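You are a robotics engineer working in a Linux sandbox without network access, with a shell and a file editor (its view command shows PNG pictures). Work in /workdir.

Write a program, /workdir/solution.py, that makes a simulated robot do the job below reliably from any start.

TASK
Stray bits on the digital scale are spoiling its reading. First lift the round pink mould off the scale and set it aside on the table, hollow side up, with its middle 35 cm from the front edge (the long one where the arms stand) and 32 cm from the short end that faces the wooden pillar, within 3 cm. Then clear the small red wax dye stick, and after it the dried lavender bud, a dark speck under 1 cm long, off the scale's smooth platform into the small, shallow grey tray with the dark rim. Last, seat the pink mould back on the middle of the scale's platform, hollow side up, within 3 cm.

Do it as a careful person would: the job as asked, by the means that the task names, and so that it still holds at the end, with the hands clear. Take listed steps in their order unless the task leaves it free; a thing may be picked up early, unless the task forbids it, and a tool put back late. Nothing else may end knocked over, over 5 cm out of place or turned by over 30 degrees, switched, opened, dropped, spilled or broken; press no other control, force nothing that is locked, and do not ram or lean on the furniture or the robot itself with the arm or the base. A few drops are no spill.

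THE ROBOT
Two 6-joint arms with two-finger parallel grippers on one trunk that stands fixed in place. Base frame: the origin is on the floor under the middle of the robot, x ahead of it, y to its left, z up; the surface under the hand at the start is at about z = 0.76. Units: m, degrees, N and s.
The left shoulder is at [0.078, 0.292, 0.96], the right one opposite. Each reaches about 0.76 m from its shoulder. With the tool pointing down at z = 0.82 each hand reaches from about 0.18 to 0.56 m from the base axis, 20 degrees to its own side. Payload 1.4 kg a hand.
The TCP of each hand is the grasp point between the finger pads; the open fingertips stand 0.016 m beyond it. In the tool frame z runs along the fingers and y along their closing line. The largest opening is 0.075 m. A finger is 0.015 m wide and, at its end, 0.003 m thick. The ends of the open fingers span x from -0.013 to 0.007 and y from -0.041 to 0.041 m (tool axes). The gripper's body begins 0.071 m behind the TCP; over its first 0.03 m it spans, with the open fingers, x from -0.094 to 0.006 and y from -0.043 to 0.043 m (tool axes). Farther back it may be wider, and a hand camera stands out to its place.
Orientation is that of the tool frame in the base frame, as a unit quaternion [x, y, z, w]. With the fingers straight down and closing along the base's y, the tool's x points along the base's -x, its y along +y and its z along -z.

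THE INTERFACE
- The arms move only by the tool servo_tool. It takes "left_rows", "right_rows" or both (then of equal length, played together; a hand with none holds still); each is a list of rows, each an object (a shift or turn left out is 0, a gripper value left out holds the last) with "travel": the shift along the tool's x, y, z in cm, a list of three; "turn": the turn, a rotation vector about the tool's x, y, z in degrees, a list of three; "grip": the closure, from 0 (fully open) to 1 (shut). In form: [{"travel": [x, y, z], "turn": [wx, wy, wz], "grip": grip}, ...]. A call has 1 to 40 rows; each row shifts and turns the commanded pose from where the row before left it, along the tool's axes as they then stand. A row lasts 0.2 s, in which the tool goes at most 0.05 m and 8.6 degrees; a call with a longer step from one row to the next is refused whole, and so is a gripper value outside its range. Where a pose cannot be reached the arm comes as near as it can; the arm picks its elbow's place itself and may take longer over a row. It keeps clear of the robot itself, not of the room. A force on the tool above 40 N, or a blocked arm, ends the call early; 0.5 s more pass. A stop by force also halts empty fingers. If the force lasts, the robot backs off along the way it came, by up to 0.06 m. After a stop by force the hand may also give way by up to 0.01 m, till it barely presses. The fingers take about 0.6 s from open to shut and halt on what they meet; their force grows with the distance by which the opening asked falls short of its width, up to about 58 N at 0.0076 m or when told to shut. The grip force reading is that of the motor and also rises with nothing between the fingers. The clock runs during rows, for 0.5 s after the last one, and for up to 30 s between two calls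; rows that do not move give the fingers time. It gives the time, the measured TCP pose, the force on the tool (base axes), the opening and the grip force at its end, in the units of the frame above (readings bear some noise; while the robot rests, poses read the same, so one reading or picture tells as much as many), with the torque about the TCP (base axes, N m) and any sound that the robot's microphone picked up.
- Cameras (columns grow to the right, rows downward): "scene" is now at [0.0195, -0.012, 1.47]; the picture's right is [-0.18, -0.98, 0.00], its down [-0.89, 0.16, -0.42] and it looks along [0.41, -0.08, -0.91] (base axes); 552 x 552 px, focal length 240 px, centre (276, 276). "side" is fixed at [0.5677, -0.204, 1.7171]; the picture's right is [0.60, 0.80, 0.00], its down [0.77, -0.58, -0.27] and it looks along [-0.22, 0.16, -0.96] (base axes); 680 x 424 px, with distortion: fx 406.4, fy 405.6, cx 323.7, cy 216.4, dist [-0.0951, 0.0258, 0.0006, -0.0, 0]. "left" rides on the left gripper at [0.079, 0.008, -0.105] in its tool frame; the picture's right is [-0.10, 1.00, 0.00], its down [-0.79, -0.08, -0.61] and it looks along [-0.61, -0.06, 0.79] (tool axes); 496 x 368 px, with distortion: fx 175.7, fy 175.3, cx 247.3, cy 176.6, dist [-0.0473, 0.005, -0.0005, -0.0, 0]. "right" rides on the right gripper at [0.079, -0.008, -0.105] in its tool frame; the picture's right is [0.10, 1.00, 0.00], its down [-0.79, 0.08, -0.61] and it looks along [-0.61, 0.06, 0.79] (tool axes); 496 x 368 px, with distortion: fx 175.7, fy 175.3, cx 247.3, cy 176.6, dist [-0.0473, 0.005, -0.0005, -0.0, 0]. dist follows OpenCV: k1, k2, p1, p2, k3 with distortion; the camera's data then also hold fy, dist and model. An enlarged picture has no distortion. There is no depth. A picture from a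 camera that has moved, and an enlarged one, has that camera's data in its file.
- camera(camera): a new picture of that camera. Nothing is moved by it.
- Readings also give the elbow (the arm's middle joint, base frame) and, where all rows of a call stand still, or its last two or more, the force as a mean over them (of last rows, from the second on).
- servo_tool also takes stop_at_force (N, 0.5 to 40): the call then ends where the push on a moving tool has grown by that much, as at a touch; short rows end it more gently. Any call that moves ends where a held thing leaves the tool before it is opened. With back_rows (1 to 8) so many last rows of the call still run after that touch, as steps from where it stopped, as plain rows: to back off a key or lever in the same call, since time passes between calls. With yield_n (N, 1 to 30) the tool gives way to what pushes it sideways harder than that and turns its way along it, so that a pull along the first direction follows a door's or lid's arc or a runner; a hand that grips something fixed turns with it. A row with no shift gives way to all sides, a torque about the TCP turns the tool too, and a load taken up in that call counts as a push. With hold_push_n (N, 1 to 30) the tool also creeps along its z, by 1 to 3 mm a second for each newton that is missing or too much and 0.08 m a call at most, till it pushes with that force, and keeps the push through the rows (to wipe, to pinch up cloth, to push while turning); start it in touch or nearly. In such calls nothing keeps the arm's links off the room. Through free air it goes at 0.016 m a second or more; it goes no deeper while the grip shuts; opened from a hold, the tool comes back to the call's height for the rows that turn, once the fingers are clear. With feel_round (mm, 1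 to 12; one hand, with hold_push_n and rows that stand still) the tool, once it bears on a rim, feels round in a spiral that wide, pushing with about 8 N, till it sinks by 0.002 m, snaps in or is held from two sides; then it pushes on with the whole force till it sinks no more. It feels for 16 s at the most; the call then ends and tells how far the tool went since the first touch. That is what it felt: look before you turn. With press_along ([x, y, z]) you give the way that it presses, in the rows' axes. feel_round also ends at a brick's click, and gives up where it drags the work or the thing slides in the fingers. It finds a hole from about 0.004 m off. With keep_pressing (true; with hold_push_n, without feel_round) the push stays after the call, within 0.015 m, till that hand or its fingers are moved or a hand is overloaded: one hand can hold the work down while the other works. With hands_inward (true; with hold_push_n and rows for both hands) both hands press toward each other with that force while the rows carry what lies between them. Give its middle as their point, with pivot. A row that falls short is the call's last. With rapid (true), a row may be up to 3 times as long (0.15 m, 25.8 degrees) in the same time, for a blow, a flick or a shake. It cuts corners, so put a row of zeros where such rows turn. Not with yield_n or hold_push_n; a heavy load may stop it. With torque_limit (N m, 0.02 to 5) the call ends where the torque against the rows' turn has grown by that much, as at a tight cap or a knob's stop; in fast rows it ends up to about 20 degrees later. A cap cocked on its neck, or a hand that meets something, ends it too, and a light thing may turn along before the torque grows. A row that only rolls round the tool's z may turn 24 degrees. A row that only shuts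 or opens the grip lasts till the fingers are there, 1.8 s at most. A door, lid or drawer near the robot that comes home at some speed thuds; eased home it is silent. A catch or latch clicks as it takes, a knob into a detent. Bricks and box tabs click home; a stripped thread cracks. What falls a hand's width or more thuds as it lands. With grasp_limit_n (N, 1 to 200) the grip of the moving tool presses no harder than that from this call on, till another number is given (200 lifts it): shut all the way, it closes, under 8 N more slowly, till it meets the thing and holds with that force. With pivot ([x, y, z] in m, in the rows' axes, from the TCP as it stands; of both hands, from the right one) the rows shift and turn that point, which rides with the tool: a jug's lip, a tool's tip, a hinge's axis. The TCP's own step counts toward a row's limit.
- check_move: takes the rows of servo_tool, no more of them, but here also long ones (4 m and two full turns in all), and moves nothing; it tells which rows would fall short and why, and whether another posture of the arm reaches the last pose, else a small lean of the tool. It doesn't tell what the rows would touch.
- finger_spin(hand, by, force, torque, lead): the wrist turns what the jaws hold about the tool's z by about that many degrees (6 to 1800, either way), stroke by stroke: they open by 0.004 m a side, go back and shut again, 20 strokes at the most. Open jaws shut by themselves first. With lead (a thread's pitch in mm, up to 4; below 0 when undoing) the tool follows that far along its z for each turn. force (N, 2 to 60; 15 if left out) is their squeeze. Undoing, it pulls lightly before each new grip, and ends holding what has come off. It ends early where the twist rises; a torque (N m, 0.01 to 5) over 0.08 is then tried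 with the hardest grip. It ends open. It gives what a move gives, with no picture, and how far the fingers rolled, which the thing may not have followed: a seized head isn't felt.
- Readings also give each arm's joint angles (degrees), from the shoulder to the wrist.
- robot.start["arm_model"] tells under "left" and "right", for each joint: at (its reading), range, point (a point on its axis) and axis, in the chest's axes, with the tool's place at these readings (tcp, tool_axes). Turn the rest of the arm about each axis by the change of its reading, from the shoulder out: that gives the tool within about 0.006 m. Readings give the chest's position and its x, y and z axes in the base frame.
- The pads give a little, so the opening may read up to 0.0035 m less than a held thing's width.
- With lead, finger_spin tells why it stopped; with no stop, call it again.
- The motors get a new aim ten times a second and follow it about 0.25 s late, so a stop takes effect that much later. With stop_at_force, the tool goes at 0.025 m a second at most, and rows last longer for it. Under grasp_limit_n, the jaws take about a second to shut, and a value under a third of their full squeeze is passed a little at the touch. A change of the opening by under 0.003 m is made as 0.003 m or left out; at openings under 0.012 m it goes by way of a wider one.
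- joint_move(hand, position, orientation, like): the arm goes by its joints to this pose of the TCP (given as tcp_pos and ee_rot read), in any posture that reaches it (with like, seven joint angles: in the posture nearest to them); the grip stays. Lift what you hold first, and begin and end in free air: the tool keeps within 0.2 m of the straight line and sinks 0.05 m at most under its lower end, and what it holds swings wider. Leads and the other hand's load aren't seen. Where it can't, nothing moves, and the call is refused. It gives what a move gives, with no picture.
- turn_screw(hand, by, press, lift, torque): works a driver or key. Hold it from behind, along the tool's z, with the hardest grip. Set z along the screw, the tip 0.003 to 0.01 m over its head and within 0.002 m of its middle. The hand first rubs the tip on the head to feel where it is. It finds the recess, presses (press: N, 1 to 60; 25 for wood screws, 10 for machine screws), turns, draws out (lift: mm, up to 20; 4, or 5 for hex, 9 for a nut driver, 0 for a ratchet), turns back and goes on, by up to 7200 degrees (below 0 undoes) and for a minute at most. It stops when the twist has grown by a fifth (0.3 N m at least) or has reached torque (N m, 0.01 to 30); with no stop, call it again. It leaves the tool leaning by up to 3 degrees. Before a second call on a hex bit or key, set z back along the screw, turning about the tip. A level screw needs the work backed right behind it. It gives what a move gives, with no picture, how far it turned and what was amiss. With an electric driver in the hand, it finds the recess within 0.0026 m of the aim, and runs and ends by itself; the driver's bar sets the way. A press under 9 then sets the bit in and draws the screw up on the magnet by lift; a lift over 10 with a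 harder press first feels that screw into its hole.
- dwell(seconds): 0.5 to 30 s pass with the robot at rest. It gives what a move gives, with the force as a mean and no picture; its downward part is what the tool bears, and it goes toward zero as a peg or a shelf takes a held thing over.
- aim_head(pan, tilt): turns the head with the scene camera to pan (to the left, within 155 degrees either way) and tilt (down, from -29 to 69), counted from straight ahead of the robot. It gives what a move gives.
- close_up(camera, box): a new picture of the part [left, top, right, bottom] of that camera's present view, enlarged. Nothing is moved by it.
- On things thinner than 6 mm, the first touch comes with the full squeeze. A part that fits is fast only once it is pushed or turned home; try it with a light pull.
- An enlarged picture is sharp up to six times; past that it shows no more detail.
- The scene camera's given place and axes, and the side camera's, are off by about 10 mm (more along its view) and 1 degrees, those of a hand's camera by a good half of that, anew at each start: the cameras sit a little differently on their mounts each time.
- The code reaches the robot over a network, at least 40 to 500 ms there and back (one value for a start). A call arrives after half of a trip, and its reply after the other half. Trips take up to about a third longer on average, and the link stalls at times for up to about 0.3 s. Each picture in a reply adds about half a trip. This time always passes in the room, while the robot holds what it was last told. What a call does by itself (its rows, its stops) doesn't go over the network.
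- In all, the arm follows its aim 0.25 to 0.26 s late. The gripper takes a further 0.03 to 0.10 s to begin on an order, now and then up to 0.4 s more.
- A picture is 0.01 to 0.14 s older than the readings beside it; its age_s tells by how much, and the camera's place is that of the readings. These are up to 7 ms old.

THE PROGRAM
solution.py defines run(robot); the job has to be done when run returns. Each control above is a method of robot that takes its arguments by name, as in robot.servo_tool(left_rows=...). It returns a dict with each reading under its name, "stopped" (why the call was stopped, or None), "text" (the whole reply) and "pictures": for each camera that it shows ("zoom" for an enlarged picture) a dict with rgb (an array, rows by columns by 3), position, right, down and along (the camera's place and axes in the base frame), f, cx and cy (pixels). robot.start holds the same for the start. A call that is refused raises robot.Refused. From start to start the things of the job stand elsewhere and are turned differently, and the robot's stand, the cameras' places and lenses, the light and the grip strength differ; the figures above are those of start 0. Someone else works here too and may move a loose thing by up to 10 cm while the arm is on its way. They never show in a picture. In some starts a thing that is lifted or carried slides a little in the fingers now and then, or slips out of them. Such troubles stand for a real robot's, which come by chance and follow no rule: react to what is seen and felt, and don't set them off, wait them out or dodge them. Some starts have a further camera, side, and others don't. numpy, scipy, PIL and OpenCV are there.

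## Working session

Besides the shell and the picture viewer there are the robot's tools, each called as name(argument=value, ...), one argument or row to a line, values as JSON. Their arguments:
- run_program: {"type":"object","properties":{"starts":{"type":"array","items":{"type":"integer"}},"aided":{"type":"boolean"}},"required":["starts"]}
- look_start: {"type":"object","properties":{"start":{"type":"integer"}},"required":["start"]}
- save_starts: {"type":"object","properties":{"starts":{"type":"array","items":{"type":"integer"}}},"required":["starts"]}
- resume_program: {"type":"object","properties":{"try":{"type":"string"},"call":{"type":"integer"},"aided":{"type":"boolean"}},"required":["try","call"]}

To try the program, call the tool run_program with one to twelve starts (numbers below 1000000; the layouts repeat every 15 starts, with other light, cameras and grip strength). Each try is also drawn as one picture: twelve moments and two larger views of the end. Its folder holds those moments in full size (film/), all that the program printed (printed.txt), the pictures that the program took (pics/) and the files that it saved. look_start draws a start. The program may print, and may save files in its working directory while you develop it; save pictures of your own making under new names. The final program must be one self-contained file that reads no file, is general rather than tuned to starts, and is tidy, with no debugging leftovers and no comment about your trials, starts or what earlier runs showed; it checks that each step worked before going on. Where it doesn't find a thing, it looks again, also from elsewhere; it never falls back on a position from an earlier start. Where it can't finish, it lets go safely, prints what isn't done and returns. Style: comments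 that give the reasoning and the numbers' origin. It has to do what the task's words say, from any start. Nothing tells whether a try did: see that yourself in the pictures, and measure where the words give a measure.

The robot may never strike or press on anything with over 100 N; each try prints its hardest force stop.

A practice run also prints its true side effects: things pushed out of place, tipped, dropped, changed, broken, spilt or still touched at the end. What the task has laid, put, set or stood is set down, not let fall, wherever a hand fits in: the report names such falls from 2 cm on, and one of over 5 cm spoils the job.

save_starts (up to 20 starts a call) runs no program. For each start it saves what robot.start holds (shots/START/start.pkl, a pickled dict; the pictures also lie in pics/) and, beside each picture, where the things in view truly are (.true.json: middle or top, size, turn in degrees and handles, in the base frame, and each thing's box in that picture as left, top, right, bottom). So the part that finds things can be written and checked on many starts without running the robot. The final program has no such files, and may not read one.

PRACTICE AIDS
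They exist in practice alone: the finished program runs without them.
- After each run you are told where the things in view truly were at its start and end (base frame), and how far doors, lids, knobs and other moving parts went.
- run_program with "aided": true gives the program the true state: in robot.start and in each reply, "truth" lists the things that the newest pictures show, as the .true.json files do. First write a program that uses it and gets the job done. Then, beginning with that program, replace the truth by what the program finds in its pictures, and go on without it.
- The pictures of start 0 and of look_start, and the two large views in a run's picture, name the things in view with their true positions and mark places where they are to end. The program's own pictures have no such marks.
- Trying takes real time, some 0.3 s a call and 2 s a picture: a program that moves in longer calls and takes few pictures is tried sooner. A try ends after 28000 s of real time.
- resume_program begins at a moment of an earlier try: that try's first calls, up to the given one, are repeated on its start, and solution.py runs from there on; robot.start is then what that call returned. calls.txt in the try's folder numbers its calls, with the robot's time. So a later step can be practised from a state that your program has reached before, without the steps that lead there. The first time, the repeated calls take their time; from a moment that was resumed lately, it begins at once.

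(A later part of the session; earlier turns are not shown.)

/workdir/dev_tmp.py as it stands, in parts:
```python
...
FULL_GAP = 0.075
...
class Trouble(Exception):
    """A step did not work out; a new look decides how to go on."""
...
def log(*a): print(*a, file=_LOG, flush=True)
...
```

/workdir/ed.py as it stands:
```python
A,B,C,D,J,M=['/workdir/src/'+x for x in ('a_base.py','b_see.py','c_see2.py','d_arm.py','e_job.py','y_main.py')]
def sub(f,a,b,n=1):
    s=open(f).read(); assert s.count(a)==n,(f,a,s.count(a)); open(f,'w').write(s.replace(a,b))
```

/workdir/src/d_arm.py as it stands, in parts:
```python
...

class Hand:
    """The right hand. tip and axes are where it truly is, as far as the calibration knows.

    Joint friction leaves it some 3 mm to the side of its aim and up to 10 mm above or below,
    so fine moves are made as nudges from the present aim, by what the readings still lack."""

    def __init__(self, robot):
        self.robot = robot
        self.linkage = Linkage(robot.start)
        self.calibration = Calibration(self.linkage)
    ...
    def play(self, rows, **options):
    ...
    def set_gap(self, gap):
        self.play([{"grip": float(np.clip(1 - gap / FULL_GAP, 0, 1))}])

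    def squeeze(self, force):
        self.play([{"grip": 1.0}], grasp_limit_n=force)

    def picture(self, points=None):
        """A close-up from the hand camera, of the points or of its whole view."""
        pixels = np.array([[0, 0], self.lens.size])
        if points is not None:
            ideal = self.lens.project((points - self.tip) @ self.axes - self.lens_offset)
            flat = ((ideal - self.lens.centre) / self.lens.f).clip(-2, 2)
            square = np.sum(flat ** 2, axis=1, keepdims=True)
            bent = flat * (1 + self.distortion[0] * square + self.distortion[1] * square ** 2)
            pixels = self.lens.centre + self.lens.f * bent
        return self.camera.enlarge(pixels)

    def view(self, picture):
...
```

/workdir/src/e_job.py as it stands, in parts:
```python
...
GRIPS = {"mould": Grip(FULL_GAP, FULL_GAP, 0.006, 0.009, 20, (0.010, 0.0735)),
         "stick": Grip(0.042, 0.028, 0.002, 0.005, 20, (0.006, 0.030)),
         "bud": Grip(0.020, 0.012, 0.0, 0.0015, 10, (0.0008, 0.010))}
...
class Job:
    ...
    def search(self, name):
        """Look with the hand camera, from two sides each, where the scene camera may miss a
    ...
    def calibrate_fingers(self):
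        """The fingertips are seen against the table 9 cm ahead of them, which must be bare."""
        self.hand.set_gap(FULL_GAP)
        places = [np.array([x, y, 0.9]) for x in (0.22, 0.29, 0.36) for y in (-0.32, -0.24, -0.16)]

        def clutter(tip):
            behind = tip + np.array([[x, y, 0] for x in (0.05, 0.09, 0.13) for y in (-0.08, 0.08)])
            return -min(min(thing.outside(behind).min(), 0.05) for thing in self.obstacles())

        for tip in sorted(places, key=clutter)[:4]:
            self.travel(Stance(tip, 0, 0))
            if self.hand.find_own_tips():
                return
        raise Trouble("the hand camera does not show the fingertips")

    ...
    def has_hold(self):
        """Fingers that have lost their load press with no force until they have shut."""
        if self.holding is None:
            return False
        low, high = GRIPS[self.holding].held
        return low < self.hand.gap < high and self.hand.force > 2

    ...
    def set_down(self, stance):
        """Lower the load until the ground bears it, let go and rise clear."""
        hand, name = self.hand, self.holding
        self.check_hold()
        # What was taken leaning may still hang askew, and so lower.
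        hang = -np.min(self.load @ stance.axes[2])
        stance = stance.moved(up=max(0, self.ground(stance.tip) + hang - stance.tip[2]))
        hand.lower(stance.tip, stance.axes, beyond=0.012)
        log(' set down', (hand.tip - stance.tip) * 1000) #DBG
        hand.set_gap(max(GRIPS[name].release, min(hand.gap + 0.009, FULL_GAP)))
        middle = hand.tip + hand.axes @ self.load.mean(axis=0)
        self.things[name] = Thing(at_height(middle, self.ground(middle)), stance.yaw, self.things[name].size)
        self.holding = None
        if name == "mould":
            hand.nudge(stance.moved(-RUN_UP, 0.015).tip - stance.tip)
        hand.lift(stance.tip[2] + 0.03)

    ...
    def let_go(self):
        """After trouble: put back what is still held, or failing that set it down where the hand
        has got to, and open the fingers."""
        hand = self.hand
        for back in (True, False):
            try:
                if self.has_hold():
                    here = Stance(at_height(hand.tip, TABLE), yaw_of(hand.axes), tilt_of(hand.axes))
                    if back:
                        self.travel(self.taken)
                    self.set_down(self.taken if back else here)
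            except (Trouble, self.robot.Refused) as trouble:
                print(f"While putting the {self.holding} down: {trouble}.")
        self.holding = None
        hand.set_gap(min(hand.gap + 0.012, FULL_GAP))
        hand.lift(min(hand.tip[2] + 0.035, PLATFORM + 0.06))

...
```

```bash
cd /workdir; python - <<'E'
import re,glob,numpy as np
G=[]
for f in sorted(glob.glob('/workdir/runs/0*/log.txt')):
    lines=open(f).read().splitlines()
    for i,l in enumerate(lines):
        if l.startswith(' set down') and i+1<len(lines):
            a=re.search(r'gap (\S+) (\S+)',lines[i-1]); b=re.search(r'gap (\S+) (\S+)',lines[i+1])
            if a and b:
                G.append((float(a[1]),float(a[2]),float(b[1]),float(b[2]),f[14:28]))
M=[g for g in G if g[0]>45]
print(len(M)); print(np.histogram([g[0] for g in M],bins=np.arange(60,75,1)))
for g in M:
    if g[0]>71.3 or g[2]<74.5: print(g)
S=[g for g in G if g[0]<=45]
print(len(S),'not opened:',[g for g in S if g[2]<g[0]+3 or g[3]>2])
E
awk '$2>219 && $2<231' runs/040_start36/calls.txt
```

```text
154
(array([ 0,  0,  0,  0,  1,  9,  2,  2,  0,  7, 53, 47, 33,  0]), array([60, 61, 62, 63, 64, 65, 66, 67, 68, 69, 70, 71, 72, 73, 74]))
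(71.8, 24.3, 75.1, 0.1, '010_start1/log')
(71.8, 23.9, 75.1, 0.1, '011_start1/log')
(71.8, 16.8, 74.7, 0.1, '011_start1/log')
(71.8, 23.2, 75.1, 0.1, '012_start2/log')
(72.1, 20.9, 75.1, 0.0, '012_start3/log')
(72.1, 15.9, 75.1, 0.1, '012_start3/log')
(71.6, 24.1, 74.9, 0.1, '014_start15/lo')
(71.6, 17.4, 74.9, 0.1, '014_start15/lo')
(72.0, 23.2, 75.0, 0.1, '014_start16/lo')
(72.2, 16.6, 75.0, 0.1, '014_start16/lo')
(71.5, 23.6, 75.0, 0.0, '014_start17/lo')
(72.0, 20.0, 74.9, 0.1, '014_start18/lo')
(72.0, 16.7, 74.9, 0.0, '014_start18/lo')
(72.1, 22.9, 75.1, 0.0, '014_start21/lo')
(72.4, 16.7, 75.1, 0.1, '014_start21/lo')
(72.2, 23.4, 75.1, 0.0, '014_start25/lo')
(72.2, 19.3, 75.1, 0.2, '014_start25/lo')
(71.4, 23.8, 74.9, 0.0, '015_start12/lo')
(72.2, 23.5, 74.9, 0.0, '016_start0/log')
(71.8, 20.6, 74.9, 0.1, '018_start0/log')
(72.2, 16.0, 74.9, 0.0, '018_start0/log')
(72.1, 17.0, 75.1, 0.1, '018_start3/log')
(71.6, 17.1, 74.5, 0.1, '018_start3/log')
(72.2, 16.6, 75.0, 0.1, '020_start6/log')
(72.2, 16.9, 75.0, 0.0, '020_start6/log')
(71.4, 22.0, 75.1, 0.0, '021_start4/log')
(71.8, 23.2, 75.0, 0.0, '021_start5/log')
(72.1, 21.1, 75.1, 0.0, '022_start3/log')
(72.0, 23.4, 75.0, 0.1, '022_start6/log')
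(72.2, 16.1, 75.0, 0.1, '022_start6/log')
(71.7, 23.1, 75.0, 0.1, '023_start31/lo')
(71.8, 16.2, 74.8, 0.0, '023_start31/lo')
(71.8, 23.4, 75.1, 0.0, '023_start32/lo')
(71.8, 18.1, 75.1, 0.0, '023_start32/lo')
(72.2, 24.7, 75.0, 0.1, '023_start33/lo')
(72.2, 17.0, 75.0, 0.1, '023_start33/lo')
(72.0, 23.2, 75.0, 0.1, '023_start36/lo')
(72.4, 16.3, 75.0, 0.1, '023_start36/lo')
(71.8, 24.2, 75.0, 0.0, '034_start1006/')
(71.8, 16.5, 75.0, 0.1, '034_start1006/')
(72.0, 22.6, 75.0, 0.0, '034_start51/lo')
(71.6, 23.7, 75.0, 0.0, '035_start1001/')
(71.8, 16.5, 74.7, 0.0, '035_start1001/')
(71.4, 21.6, 74.9, 0.1, '035_start1003/')
(71.7, 22.9, 74.9, 0.0, '035_start1007/')
(71.7, 19.4, 74.9, 0.0, '035_start1007/')
(72.0, 23.0, 75.0, 0.0, '035_start51/lo')
(72.2, 23.4, 75.1, 0.0, '037_start1023/')
(72.2, 16.1, 75.1, 0.0, '037_start1023/')
(71.7, 23.4, 74.9, 0.0, '037_start1026/')
(71.7, 16.2, 74.5, 0.1, '037_start1026/')
(71.8, 23.0, 75.0, 0.0, '039_start66/lo')
(71.4, 16.1, 75.0, 0.0, '039_start66/lo')
(72.1, 23.3, 75.1, 0.0, '040_start21/lo')
(72.4, 15.7, 75.1, 0.2, '040_start21/lo')
(72.0, 24.1, 75.0, 0.1, '040_start36/lo')
(72.4, 16.3, 72.4, 16.0, '040_start36/lo')
(72.0, 22.9, 75.0, 0.0, '040_start6/log')
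(72.2, 17.2, 75.0, 0.0, '040_start6/log')
(72.0, 23.2, 75.0, 0.0, '040_start66/lo')
(71.4, 16.4, 75.0, 0.0, '040_start66/lo')
146 not opened: []
152 219.9 s servo_tool
153 220.8 s servo_tool
154 221.6 s servo_tool
155 222.4 s servo_tool
156 223.2 s servo_tool
157 224.0 s servo_tool
158 224.8 s servo_tool
159 225.6 s servo_tool
160 226.4 s servo_tool
161 227.7 s servo_tool
162 229.1 s servo_tool
163 230.5 s servo_tool
```

```bash
cd /workdir; cat > solution.py <<'E'
def run(robot):
    def go(tag, **k):
        r = robot.servo_tool(**k)
        print(tag, r["clock"], r["right_finger_gap"], r["right_finger_force"], r["right_tcp_pos"], r["stopped"], [l for l in r["text"].splitlines() if not l.startswith(("clock","left_","right_","chest","head","truth"))])
        return r
    print(robot.start["right_finger_gap"], robot.start["right_finger_force"])
    r = go("open", right_rows=[{"grip": 0.0}])
    r = go("open again", right_rows=[{"grip": 0.0}] * 5)
    if r["right_finger_gap"] < 0.074:
        r = go("squeeze 30", right_rows=[{"grip": 1.0}], grasp_limit_n=30)
        r = go("open", right_rows=[{"grip": 0.0}])
    for force in (20, 25, 30, 35, 40, 50):
        go(f"squeeze {force}", right_rows=[{"grip": 1.0}], grasp_limit_n=force)
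        go("open", right_rows=[{"grip": 0.0}])
    go("squeeze 20", right_rows=[{"grip": 1.0}], grasp_limit_n=20)
    go("squeeze 40", right_rows=[{"grip": 1.0}], grasp_limit_n=40)
    go("open", right_rows=[{"grip": 0.0}])
E
```

```text
(no output)
```

resume_program(
  try="040_start36",
  call=159,
  aided=true,
)

```text
start 36: the program ran to its end; ended at 251 s after 19 calls; force stops 0; side effects: none; picture: runs/041_start36/film.png
truly, at the start (base frame, m): seven-petal silicone mould middle [0.35, 0.158, 0.812], turned -90.0 degrees; white desk top top [0.34, -0.2, 0.76], turned -90.0 degrees; wax dye stick middle [0.375, 0.063, 0.807], turned -90.0 degrees; small weighing tray top [0.381, -0.177, 0.763], turned -140.0 degrees; scale platform top [0.35, 0.118, 0.801], turned -90.0 degrees; digital scale middle [0.35, 0.102, 0.78], turned 0.0 degrees; small weighing tray middle [0.381, -0.177, 0.766], turned -140.0 degrees; tare button middle [0.3, 0.004, 0.783], slid to -0.0 (shut 0.0, open 0.002); scale power button middle [0.406, 0.005, 0.784], slid to -0.0 (shut 0.0, open 0.002); blue hand fan rotor middle [0.609, -0.165, 0.803], turned to 0.0 degrees (shut 0.0, open 360.0); blue hand fan middle [0.611, -0.204, 0.792], turned -87.0 degrees; steel tray middle [0.575, 0.235, 0.769], turned -90.0 degrees; black hand fan rotor middle [0.662, -0.159, 0.844], turned to 0.0 degrees (shut 0.0, open 360.0); black hand fan middle [0.651, -0.208, 0.831], turned -103.0 degrees; large fresh five-petal wax flower middle [0.6, 0.285, 0.778], turned -90.0 degrees; modelling tool middle [0.619, -0.029, 0.77], turned -84.0 degrees
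truly, at the end (base frame, m): seven-petal silicone mould middle [0.355, 0.119, 0.812], turned -93.0 degrees; white desk top top [0.34, -0.2, 0.76], turned -90.0 degrees; wax dye stick middle [0.382, -0.18, 0.77], turned -135.0 degrees; small weighing tray top [0.378, -0.181, 0.763], turned -142.0 degrees; scale platform top [0.35, 0.118, 0.801], turned -90.0 degrees; digital scale middle [0.35, 0.103, 0.78], turned 0.0 degrees; scale power button middle [0.406, 0.006, 0.784], slid to -0.0 (shut 0.0, open 0.002); tare button middle [0.3, 0.004, 0.783], slid to -0.0 (shut 0.0, open 0.002); steel tray middle [0.575, 0.235, 0.769], turned -90.0 degrees; wax rose middle [0.5, 0.415, 0.775], turned -90.0 degrees; small weighing tray middle [0.378, -0.181, 0.766], turned -142.0 degrees; wax dye stick middle [0.643, 0.053, 0.77], turned -87.0 degrees; large fresh five-petal wax flower middle [0.6, 0.285, 0.778], turned -90.0 degrees; five-petal silicone mould middle [0.6, 0.285, 0.777], turned -90.0 degrees; wax blossom middle [0.435, 0.661, 0.767], turned -95.0 degrees; modelling tool middle [0.619, -0.029, 0.77], turned -84.0 degrees
truly, parts that move: tare button slides from 0 (shut) to 2 (open) mm: -0 at the start, -0 to -0 on the way, -0 at the end; scale power button slides from 0 (shut) to 2 (open) mm: -0 at the start, -0 to -0 on the way, -0 at the end; blue hand fan rotor turns from 0 (shut) to 360 (open) degrees: 0 at the start, 0 to 0 on the way, 0 at the end; black hand fan rotor turns from 0 (shut) to 360 (open) degrees: 0 at the start, 0 to 0 on the way, 0 at the end
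0.0724 16.5
open 226.4 0.0724 16.4 [0.347, 0.1256, 0.8286] None ["right joints allow a turn about the tool's z of: [120.0, -120.0]"]
open again 228.1 0.0724 15.8 [0.347, 0.1256, 0.8286] None ["right joints allow a turn about the tool's z of: [120.0, -120.0]"]
squeeze 30 228.9 0.0722 26.7 [0.347, 0.1256, 0.8287] None ["right joints allow a turn about the tool's z of: [120.0, -120.0]"]
open 230.1 0.075 0.1 [0.3477, 0.125, 0.8287] None ["right joints allow a turn about the tool's z of: [120.0, -120.0]"]
squeeze 20 231.1 0.0693 13.2 [0.347, 0.1254, 0.8293] None ["right joints allow a turn about the tool's z of: [120.0, -120.0]"]
open 232.6 0.075 0.0 [0.3477, 0.1248, 0.829] None ["right joints allow a turn about the tool's z of: [120.0, -120.0]"]
squeeze 25 233.8 0.0674 17.9 [0.3473, 0.1252, 0.8294] None ["right joints allow a turn about the tool's z of: [120.0, -120.0]"]
open 235.2 0.075 0.1 [0.3479, 0.1247, 0.8292] None ["right joints allow a turn about the tool's z of: [120.0, -120.0]"]
squeeze 30 236.6 0.0655 25.6 [0.3473, 0.1251, 0.8292] None ["right joints allow a turn about the tool's z of: [120.0, -120.0]"]
open 238.0 0.075 0.0 [0.3479, 0.1247, 0.8293] None ["right joints allow a turn about the tool's z of: [120.0, -120.0]"]
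squeeze 35 239.4 0.0652 32.1 [0.3479, 0.1247, 0.8294] None ["right joints allow a turn about the tool's z of: [120.0, -120.0]"]
open 240.9 0.075 0.1 [0.3479, 0.1247, 0.8295] None ["right joints allow a turn about the tool's z of: [120.0, -120.0]"]
squeeze 40 242.6 0.064 31.3 [0.3482, 0.1245, 0.8297] None ["right joints allow a turn about the tool's z of: [120.0, -120.0]"]
open 243.6 0.075 0.1 [0.3482, 0.1245, 0.8297] None ["right joints allow a turn about the tool's z of: [120.0, -120.0]"]
squeeze 50 244.7 0.0636 49.8 [0.3485, 0.1243, 0.8296] None ["right joints allow a turn about the tool's z of: [120.0, -120.0]"]
open 246.6 0.0749 0.1 [0.3487, 0.1242, 0.8298] None ["right joints allow a turn about the tool's z of: [120.0, -120.0]"]
squeeze 20 247.8 0.0686 14.0 [0.3492, 0.1241, 0.8301] None ["right joints allow a turn about the tool's z of: [120.0, -120.0]"]
squeeze 40 249.1 0.064 31.6 [0.3489, 0.1242, 0.8302] None ["right joints allow a turn about the tool's z of: [120.0, -120.0]"]
open 251.0 0.075 0.1 [0.3488, 0.1242, 0.83] None ["right joints allow a turn about the tool's z of: [120.0, -120.0]"]
```

```bash
cd /workdir; cat > /tmp/p2.py <<'E'
import sys; sys.path.insert(0,'/workdir')
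from ed import *
sub(D,'''        self.play([{"grip": 1.0}], grasp_limit_n=force)
''','''        self.play([{"grip": 1.0}], grasp_limit_n=force)

    def release(self, gap):
        """Open the fingers and feel that they no longer press. The gripper may leave out a change
        of under 3 mm, as from the mould's width to fully open; a harder squeeze makes it longer."""
        self.set_gap(gap)
        for force in (35, 60):
            if self.force > PRESSING:
                self.squeeze(force)
                self.set_gap(gap)
        if self.force > PRESSING:
            raise Trouble("the fingers do not open")
''')
sub(D,'''class Hand:
''','''PRESSING = 2                    # newtons; empty fingers at rest read under 0.3


class Hand:
''')
sub(J,'self.hand.force > 2','self.hand.force > PRESSING')
sub(J,'hand.set_gap(max(GRIPS[name].release, min(hand.gap + 0.009, FULL_GAP)))','hand.release(max(GRIPS[name].release, min(hand.gap + 0.009, FULL_GAP)))')
sub(J,'''        hand.set_gap(FULL_GAP)
        self.holding = None
''','''        hand.release(FULL_GAP)
        self.holding = None
''')
sub(J,'hand.set_gap(min(hand.gap + 0.012, FULL_GAP))','hand.release(min(hand.gap + 0.012, FULL_GAP))')
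E
python /tmp/p2.py
python - <<'E'
import re,glob,numpy as np,collections
# grip force just after opening, in all logs
F=[]
for f in sorted(glob.glob('/workdir/runs/0*/log.txt')):
    lines=open(f).read().splitlines()
    prev=None
    for l in lines:
        m=re.search(r' n(\d+) tip.* gap (\S+) (\S+)',l)
        if m:
            g,fo=float(m[2]),float(m[3])
            if prev is not None and g>prev+2 and m[1]=='1': F.append((fo,g,prev,f[14:28]))
            prev=g
print(len(F),sorted(F)[-8:])
E
cat > solution.py <<'E'
def run(robot):
    def go(tag, **k):
        r = robot.servo_tool(**k)
        print(tag, r["clock"], r["right_finger_gap"], r["right_finger_force"], r["right_tcp_pos"], r["stopped"])
        return r
    go("open", right_rows=[{"grip": 0.0}])
    go("squeeze 35", right_rows=[{"grip": 1.0}], grasp_limit_n=35)
    go("open", right_rows=[{"grip": 0.0}])
E
```

```text
533 [(31.7, 69.6, 66.8, '037_start1026/'), (32.0, 68.0, 65.4, '037_start1010/'), (32.5, 68.4, 65.4, '022_start8/log'), (33.6, 68.1, 65.1, '023_start34/lo'), (33.6, 70.4, 67.3, '037_start1023/'), (33.8, 69.1, 66.2, '023_start30/lo'), (37.2, 71.1, 67.2, '022_start6/log'), (40.0, 68.8, 65.0, '020_start8/log')]
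```

resume_program(
  try="040_start36",
  call=159,
)

```text
start 36: the program ran to its end; ended at 229 s after 3 calls; force stops 0; side effects: none; picture: runs/042_start36/film.png
truly, at the start (base frame, m): seven-petal silicone mould middle [0.35, 0.158, 0.812], turned -90.0 degrees; white desk top top [0.34, -0.2, 0.76], turned -90.0 degrees; wax dye stick middle [0.375, 0.063, 0.807], turned -90.0 degrees; small weighing tray top [0.381, -0.177, 0.763], turned -140.0 degrees; scale platform top [0.35, 0.118, 0.801], turned -90.0 degrees; digital scale middle [0.35, 0.102, 0.78], turned 0.0 degrees; small weighing tray middle [0.381, -0.177, 0.766], turned -140.0 degrees; tare button middle [0.3, 0.004, 0.783], slid to -0.0 (shut 0.0, open 0.002); scale power button middle [0.406, 0.005, 0.784], slid to -0.0 (shut 0.0, open 0.002); blue hand fan rotor middle [0.609, -0.165, 0.803], turned to 0.0 degrees (shut 0.0, open 360.0); blue hand fan middle [0.611, -0.204, 0.792], turned -87.0 degrees; steel tray middle [0.575, 0.235, 0.769], turned -90.0 degrees; black hand fan rotor middle [0.662, -0.159, 0.844], turned to 0.0 degrees (shut 0.0, open 360.0); black hand fan middle [0.651, -0.208, 0.831], turned -103.0 degrees; large fresh five-petal wax flower middle [0.6, 0.285, 0.778], turned -90.0 degrees; modelling tool middle [0.619, -0.029, 0.77], turned -84.0 degrees
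truly, at the end (base frame, m): seven-petal silicone mould middle [0.355, 0.119, 0.812], turned -92.0 degrees; white desk top top [0.34, -0.2, 0.76], turned -90.0 degrees; wax dye stick middle [0.382, -0.18, 0.77], turned -135.0 degrees; small weighing tray top [0.378, -0.181, 0.763], turned -142.0 degrees; scale platform top [0.35, 0.118, 0.801], turned -90.0 degrees; digital scale middle [0.35, 0.102, 0.78], turned 0.0 degrees; scale power button middle [0.406, 0.005, 0.784], slid to -0.0 (shut 0.0, open 0.002); tare button middle [0.3, 0.004, 0.783], slid to -0.0 (shut 0.0, open 0.002); steel tray middle [0.575, 0.235, 0.769], turned -90.0 degrees; wax rose middle [0.5, 0.415, 0.775], turned -90.0 degrees; small weighing tray middle [0.378, -0.181, 0.766], turned -142.0 degrees; wax dye stick middle [0.643, 0.053, 0.77], turned -87.0 degrees; large fresh five-petal wax flower middle [0.6, 0.285, 0.778], turned -90.0 degrees; five-petal silicone mould middle [0.6, 0.285, 0.777], turned -90.0 degrees; wax blossom middle [0.435, 0.661, 0.767], turned -95.0 degrees; modelling tool middle [0.619, -0.029, 0.77], turned -84.0 degrees
truly, parts that move: tare button slides from 0 (shut) to 2 (open) mm: -0 at the start, -0 to -0 on the way, -0 at the end; scale power button slides from 0 (shut) to 2 (open) mm: -0 at the start, -0 to -0 on the way, -0 at the end; blue hand fan rotor turns from 0 (shut) to 360 (open) degrees: 0 at the start, 0 to 0 on the way, 0 at the end; black hand fan rotor turns from 0 (shut) to 360 (open) degrees: 0 at the start, 0 to 0 on the way, 0 at the end
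open 226.4 0.0724 16.4 [0.347, 0.1256, 0.8286] None
squeeze 35 227.3 0.0722 31.4 [0.347, 0.1256, 0.8287] None
open 228.9 0.075 0.1 [0.3479, 0.1247, 0.8289] None
```

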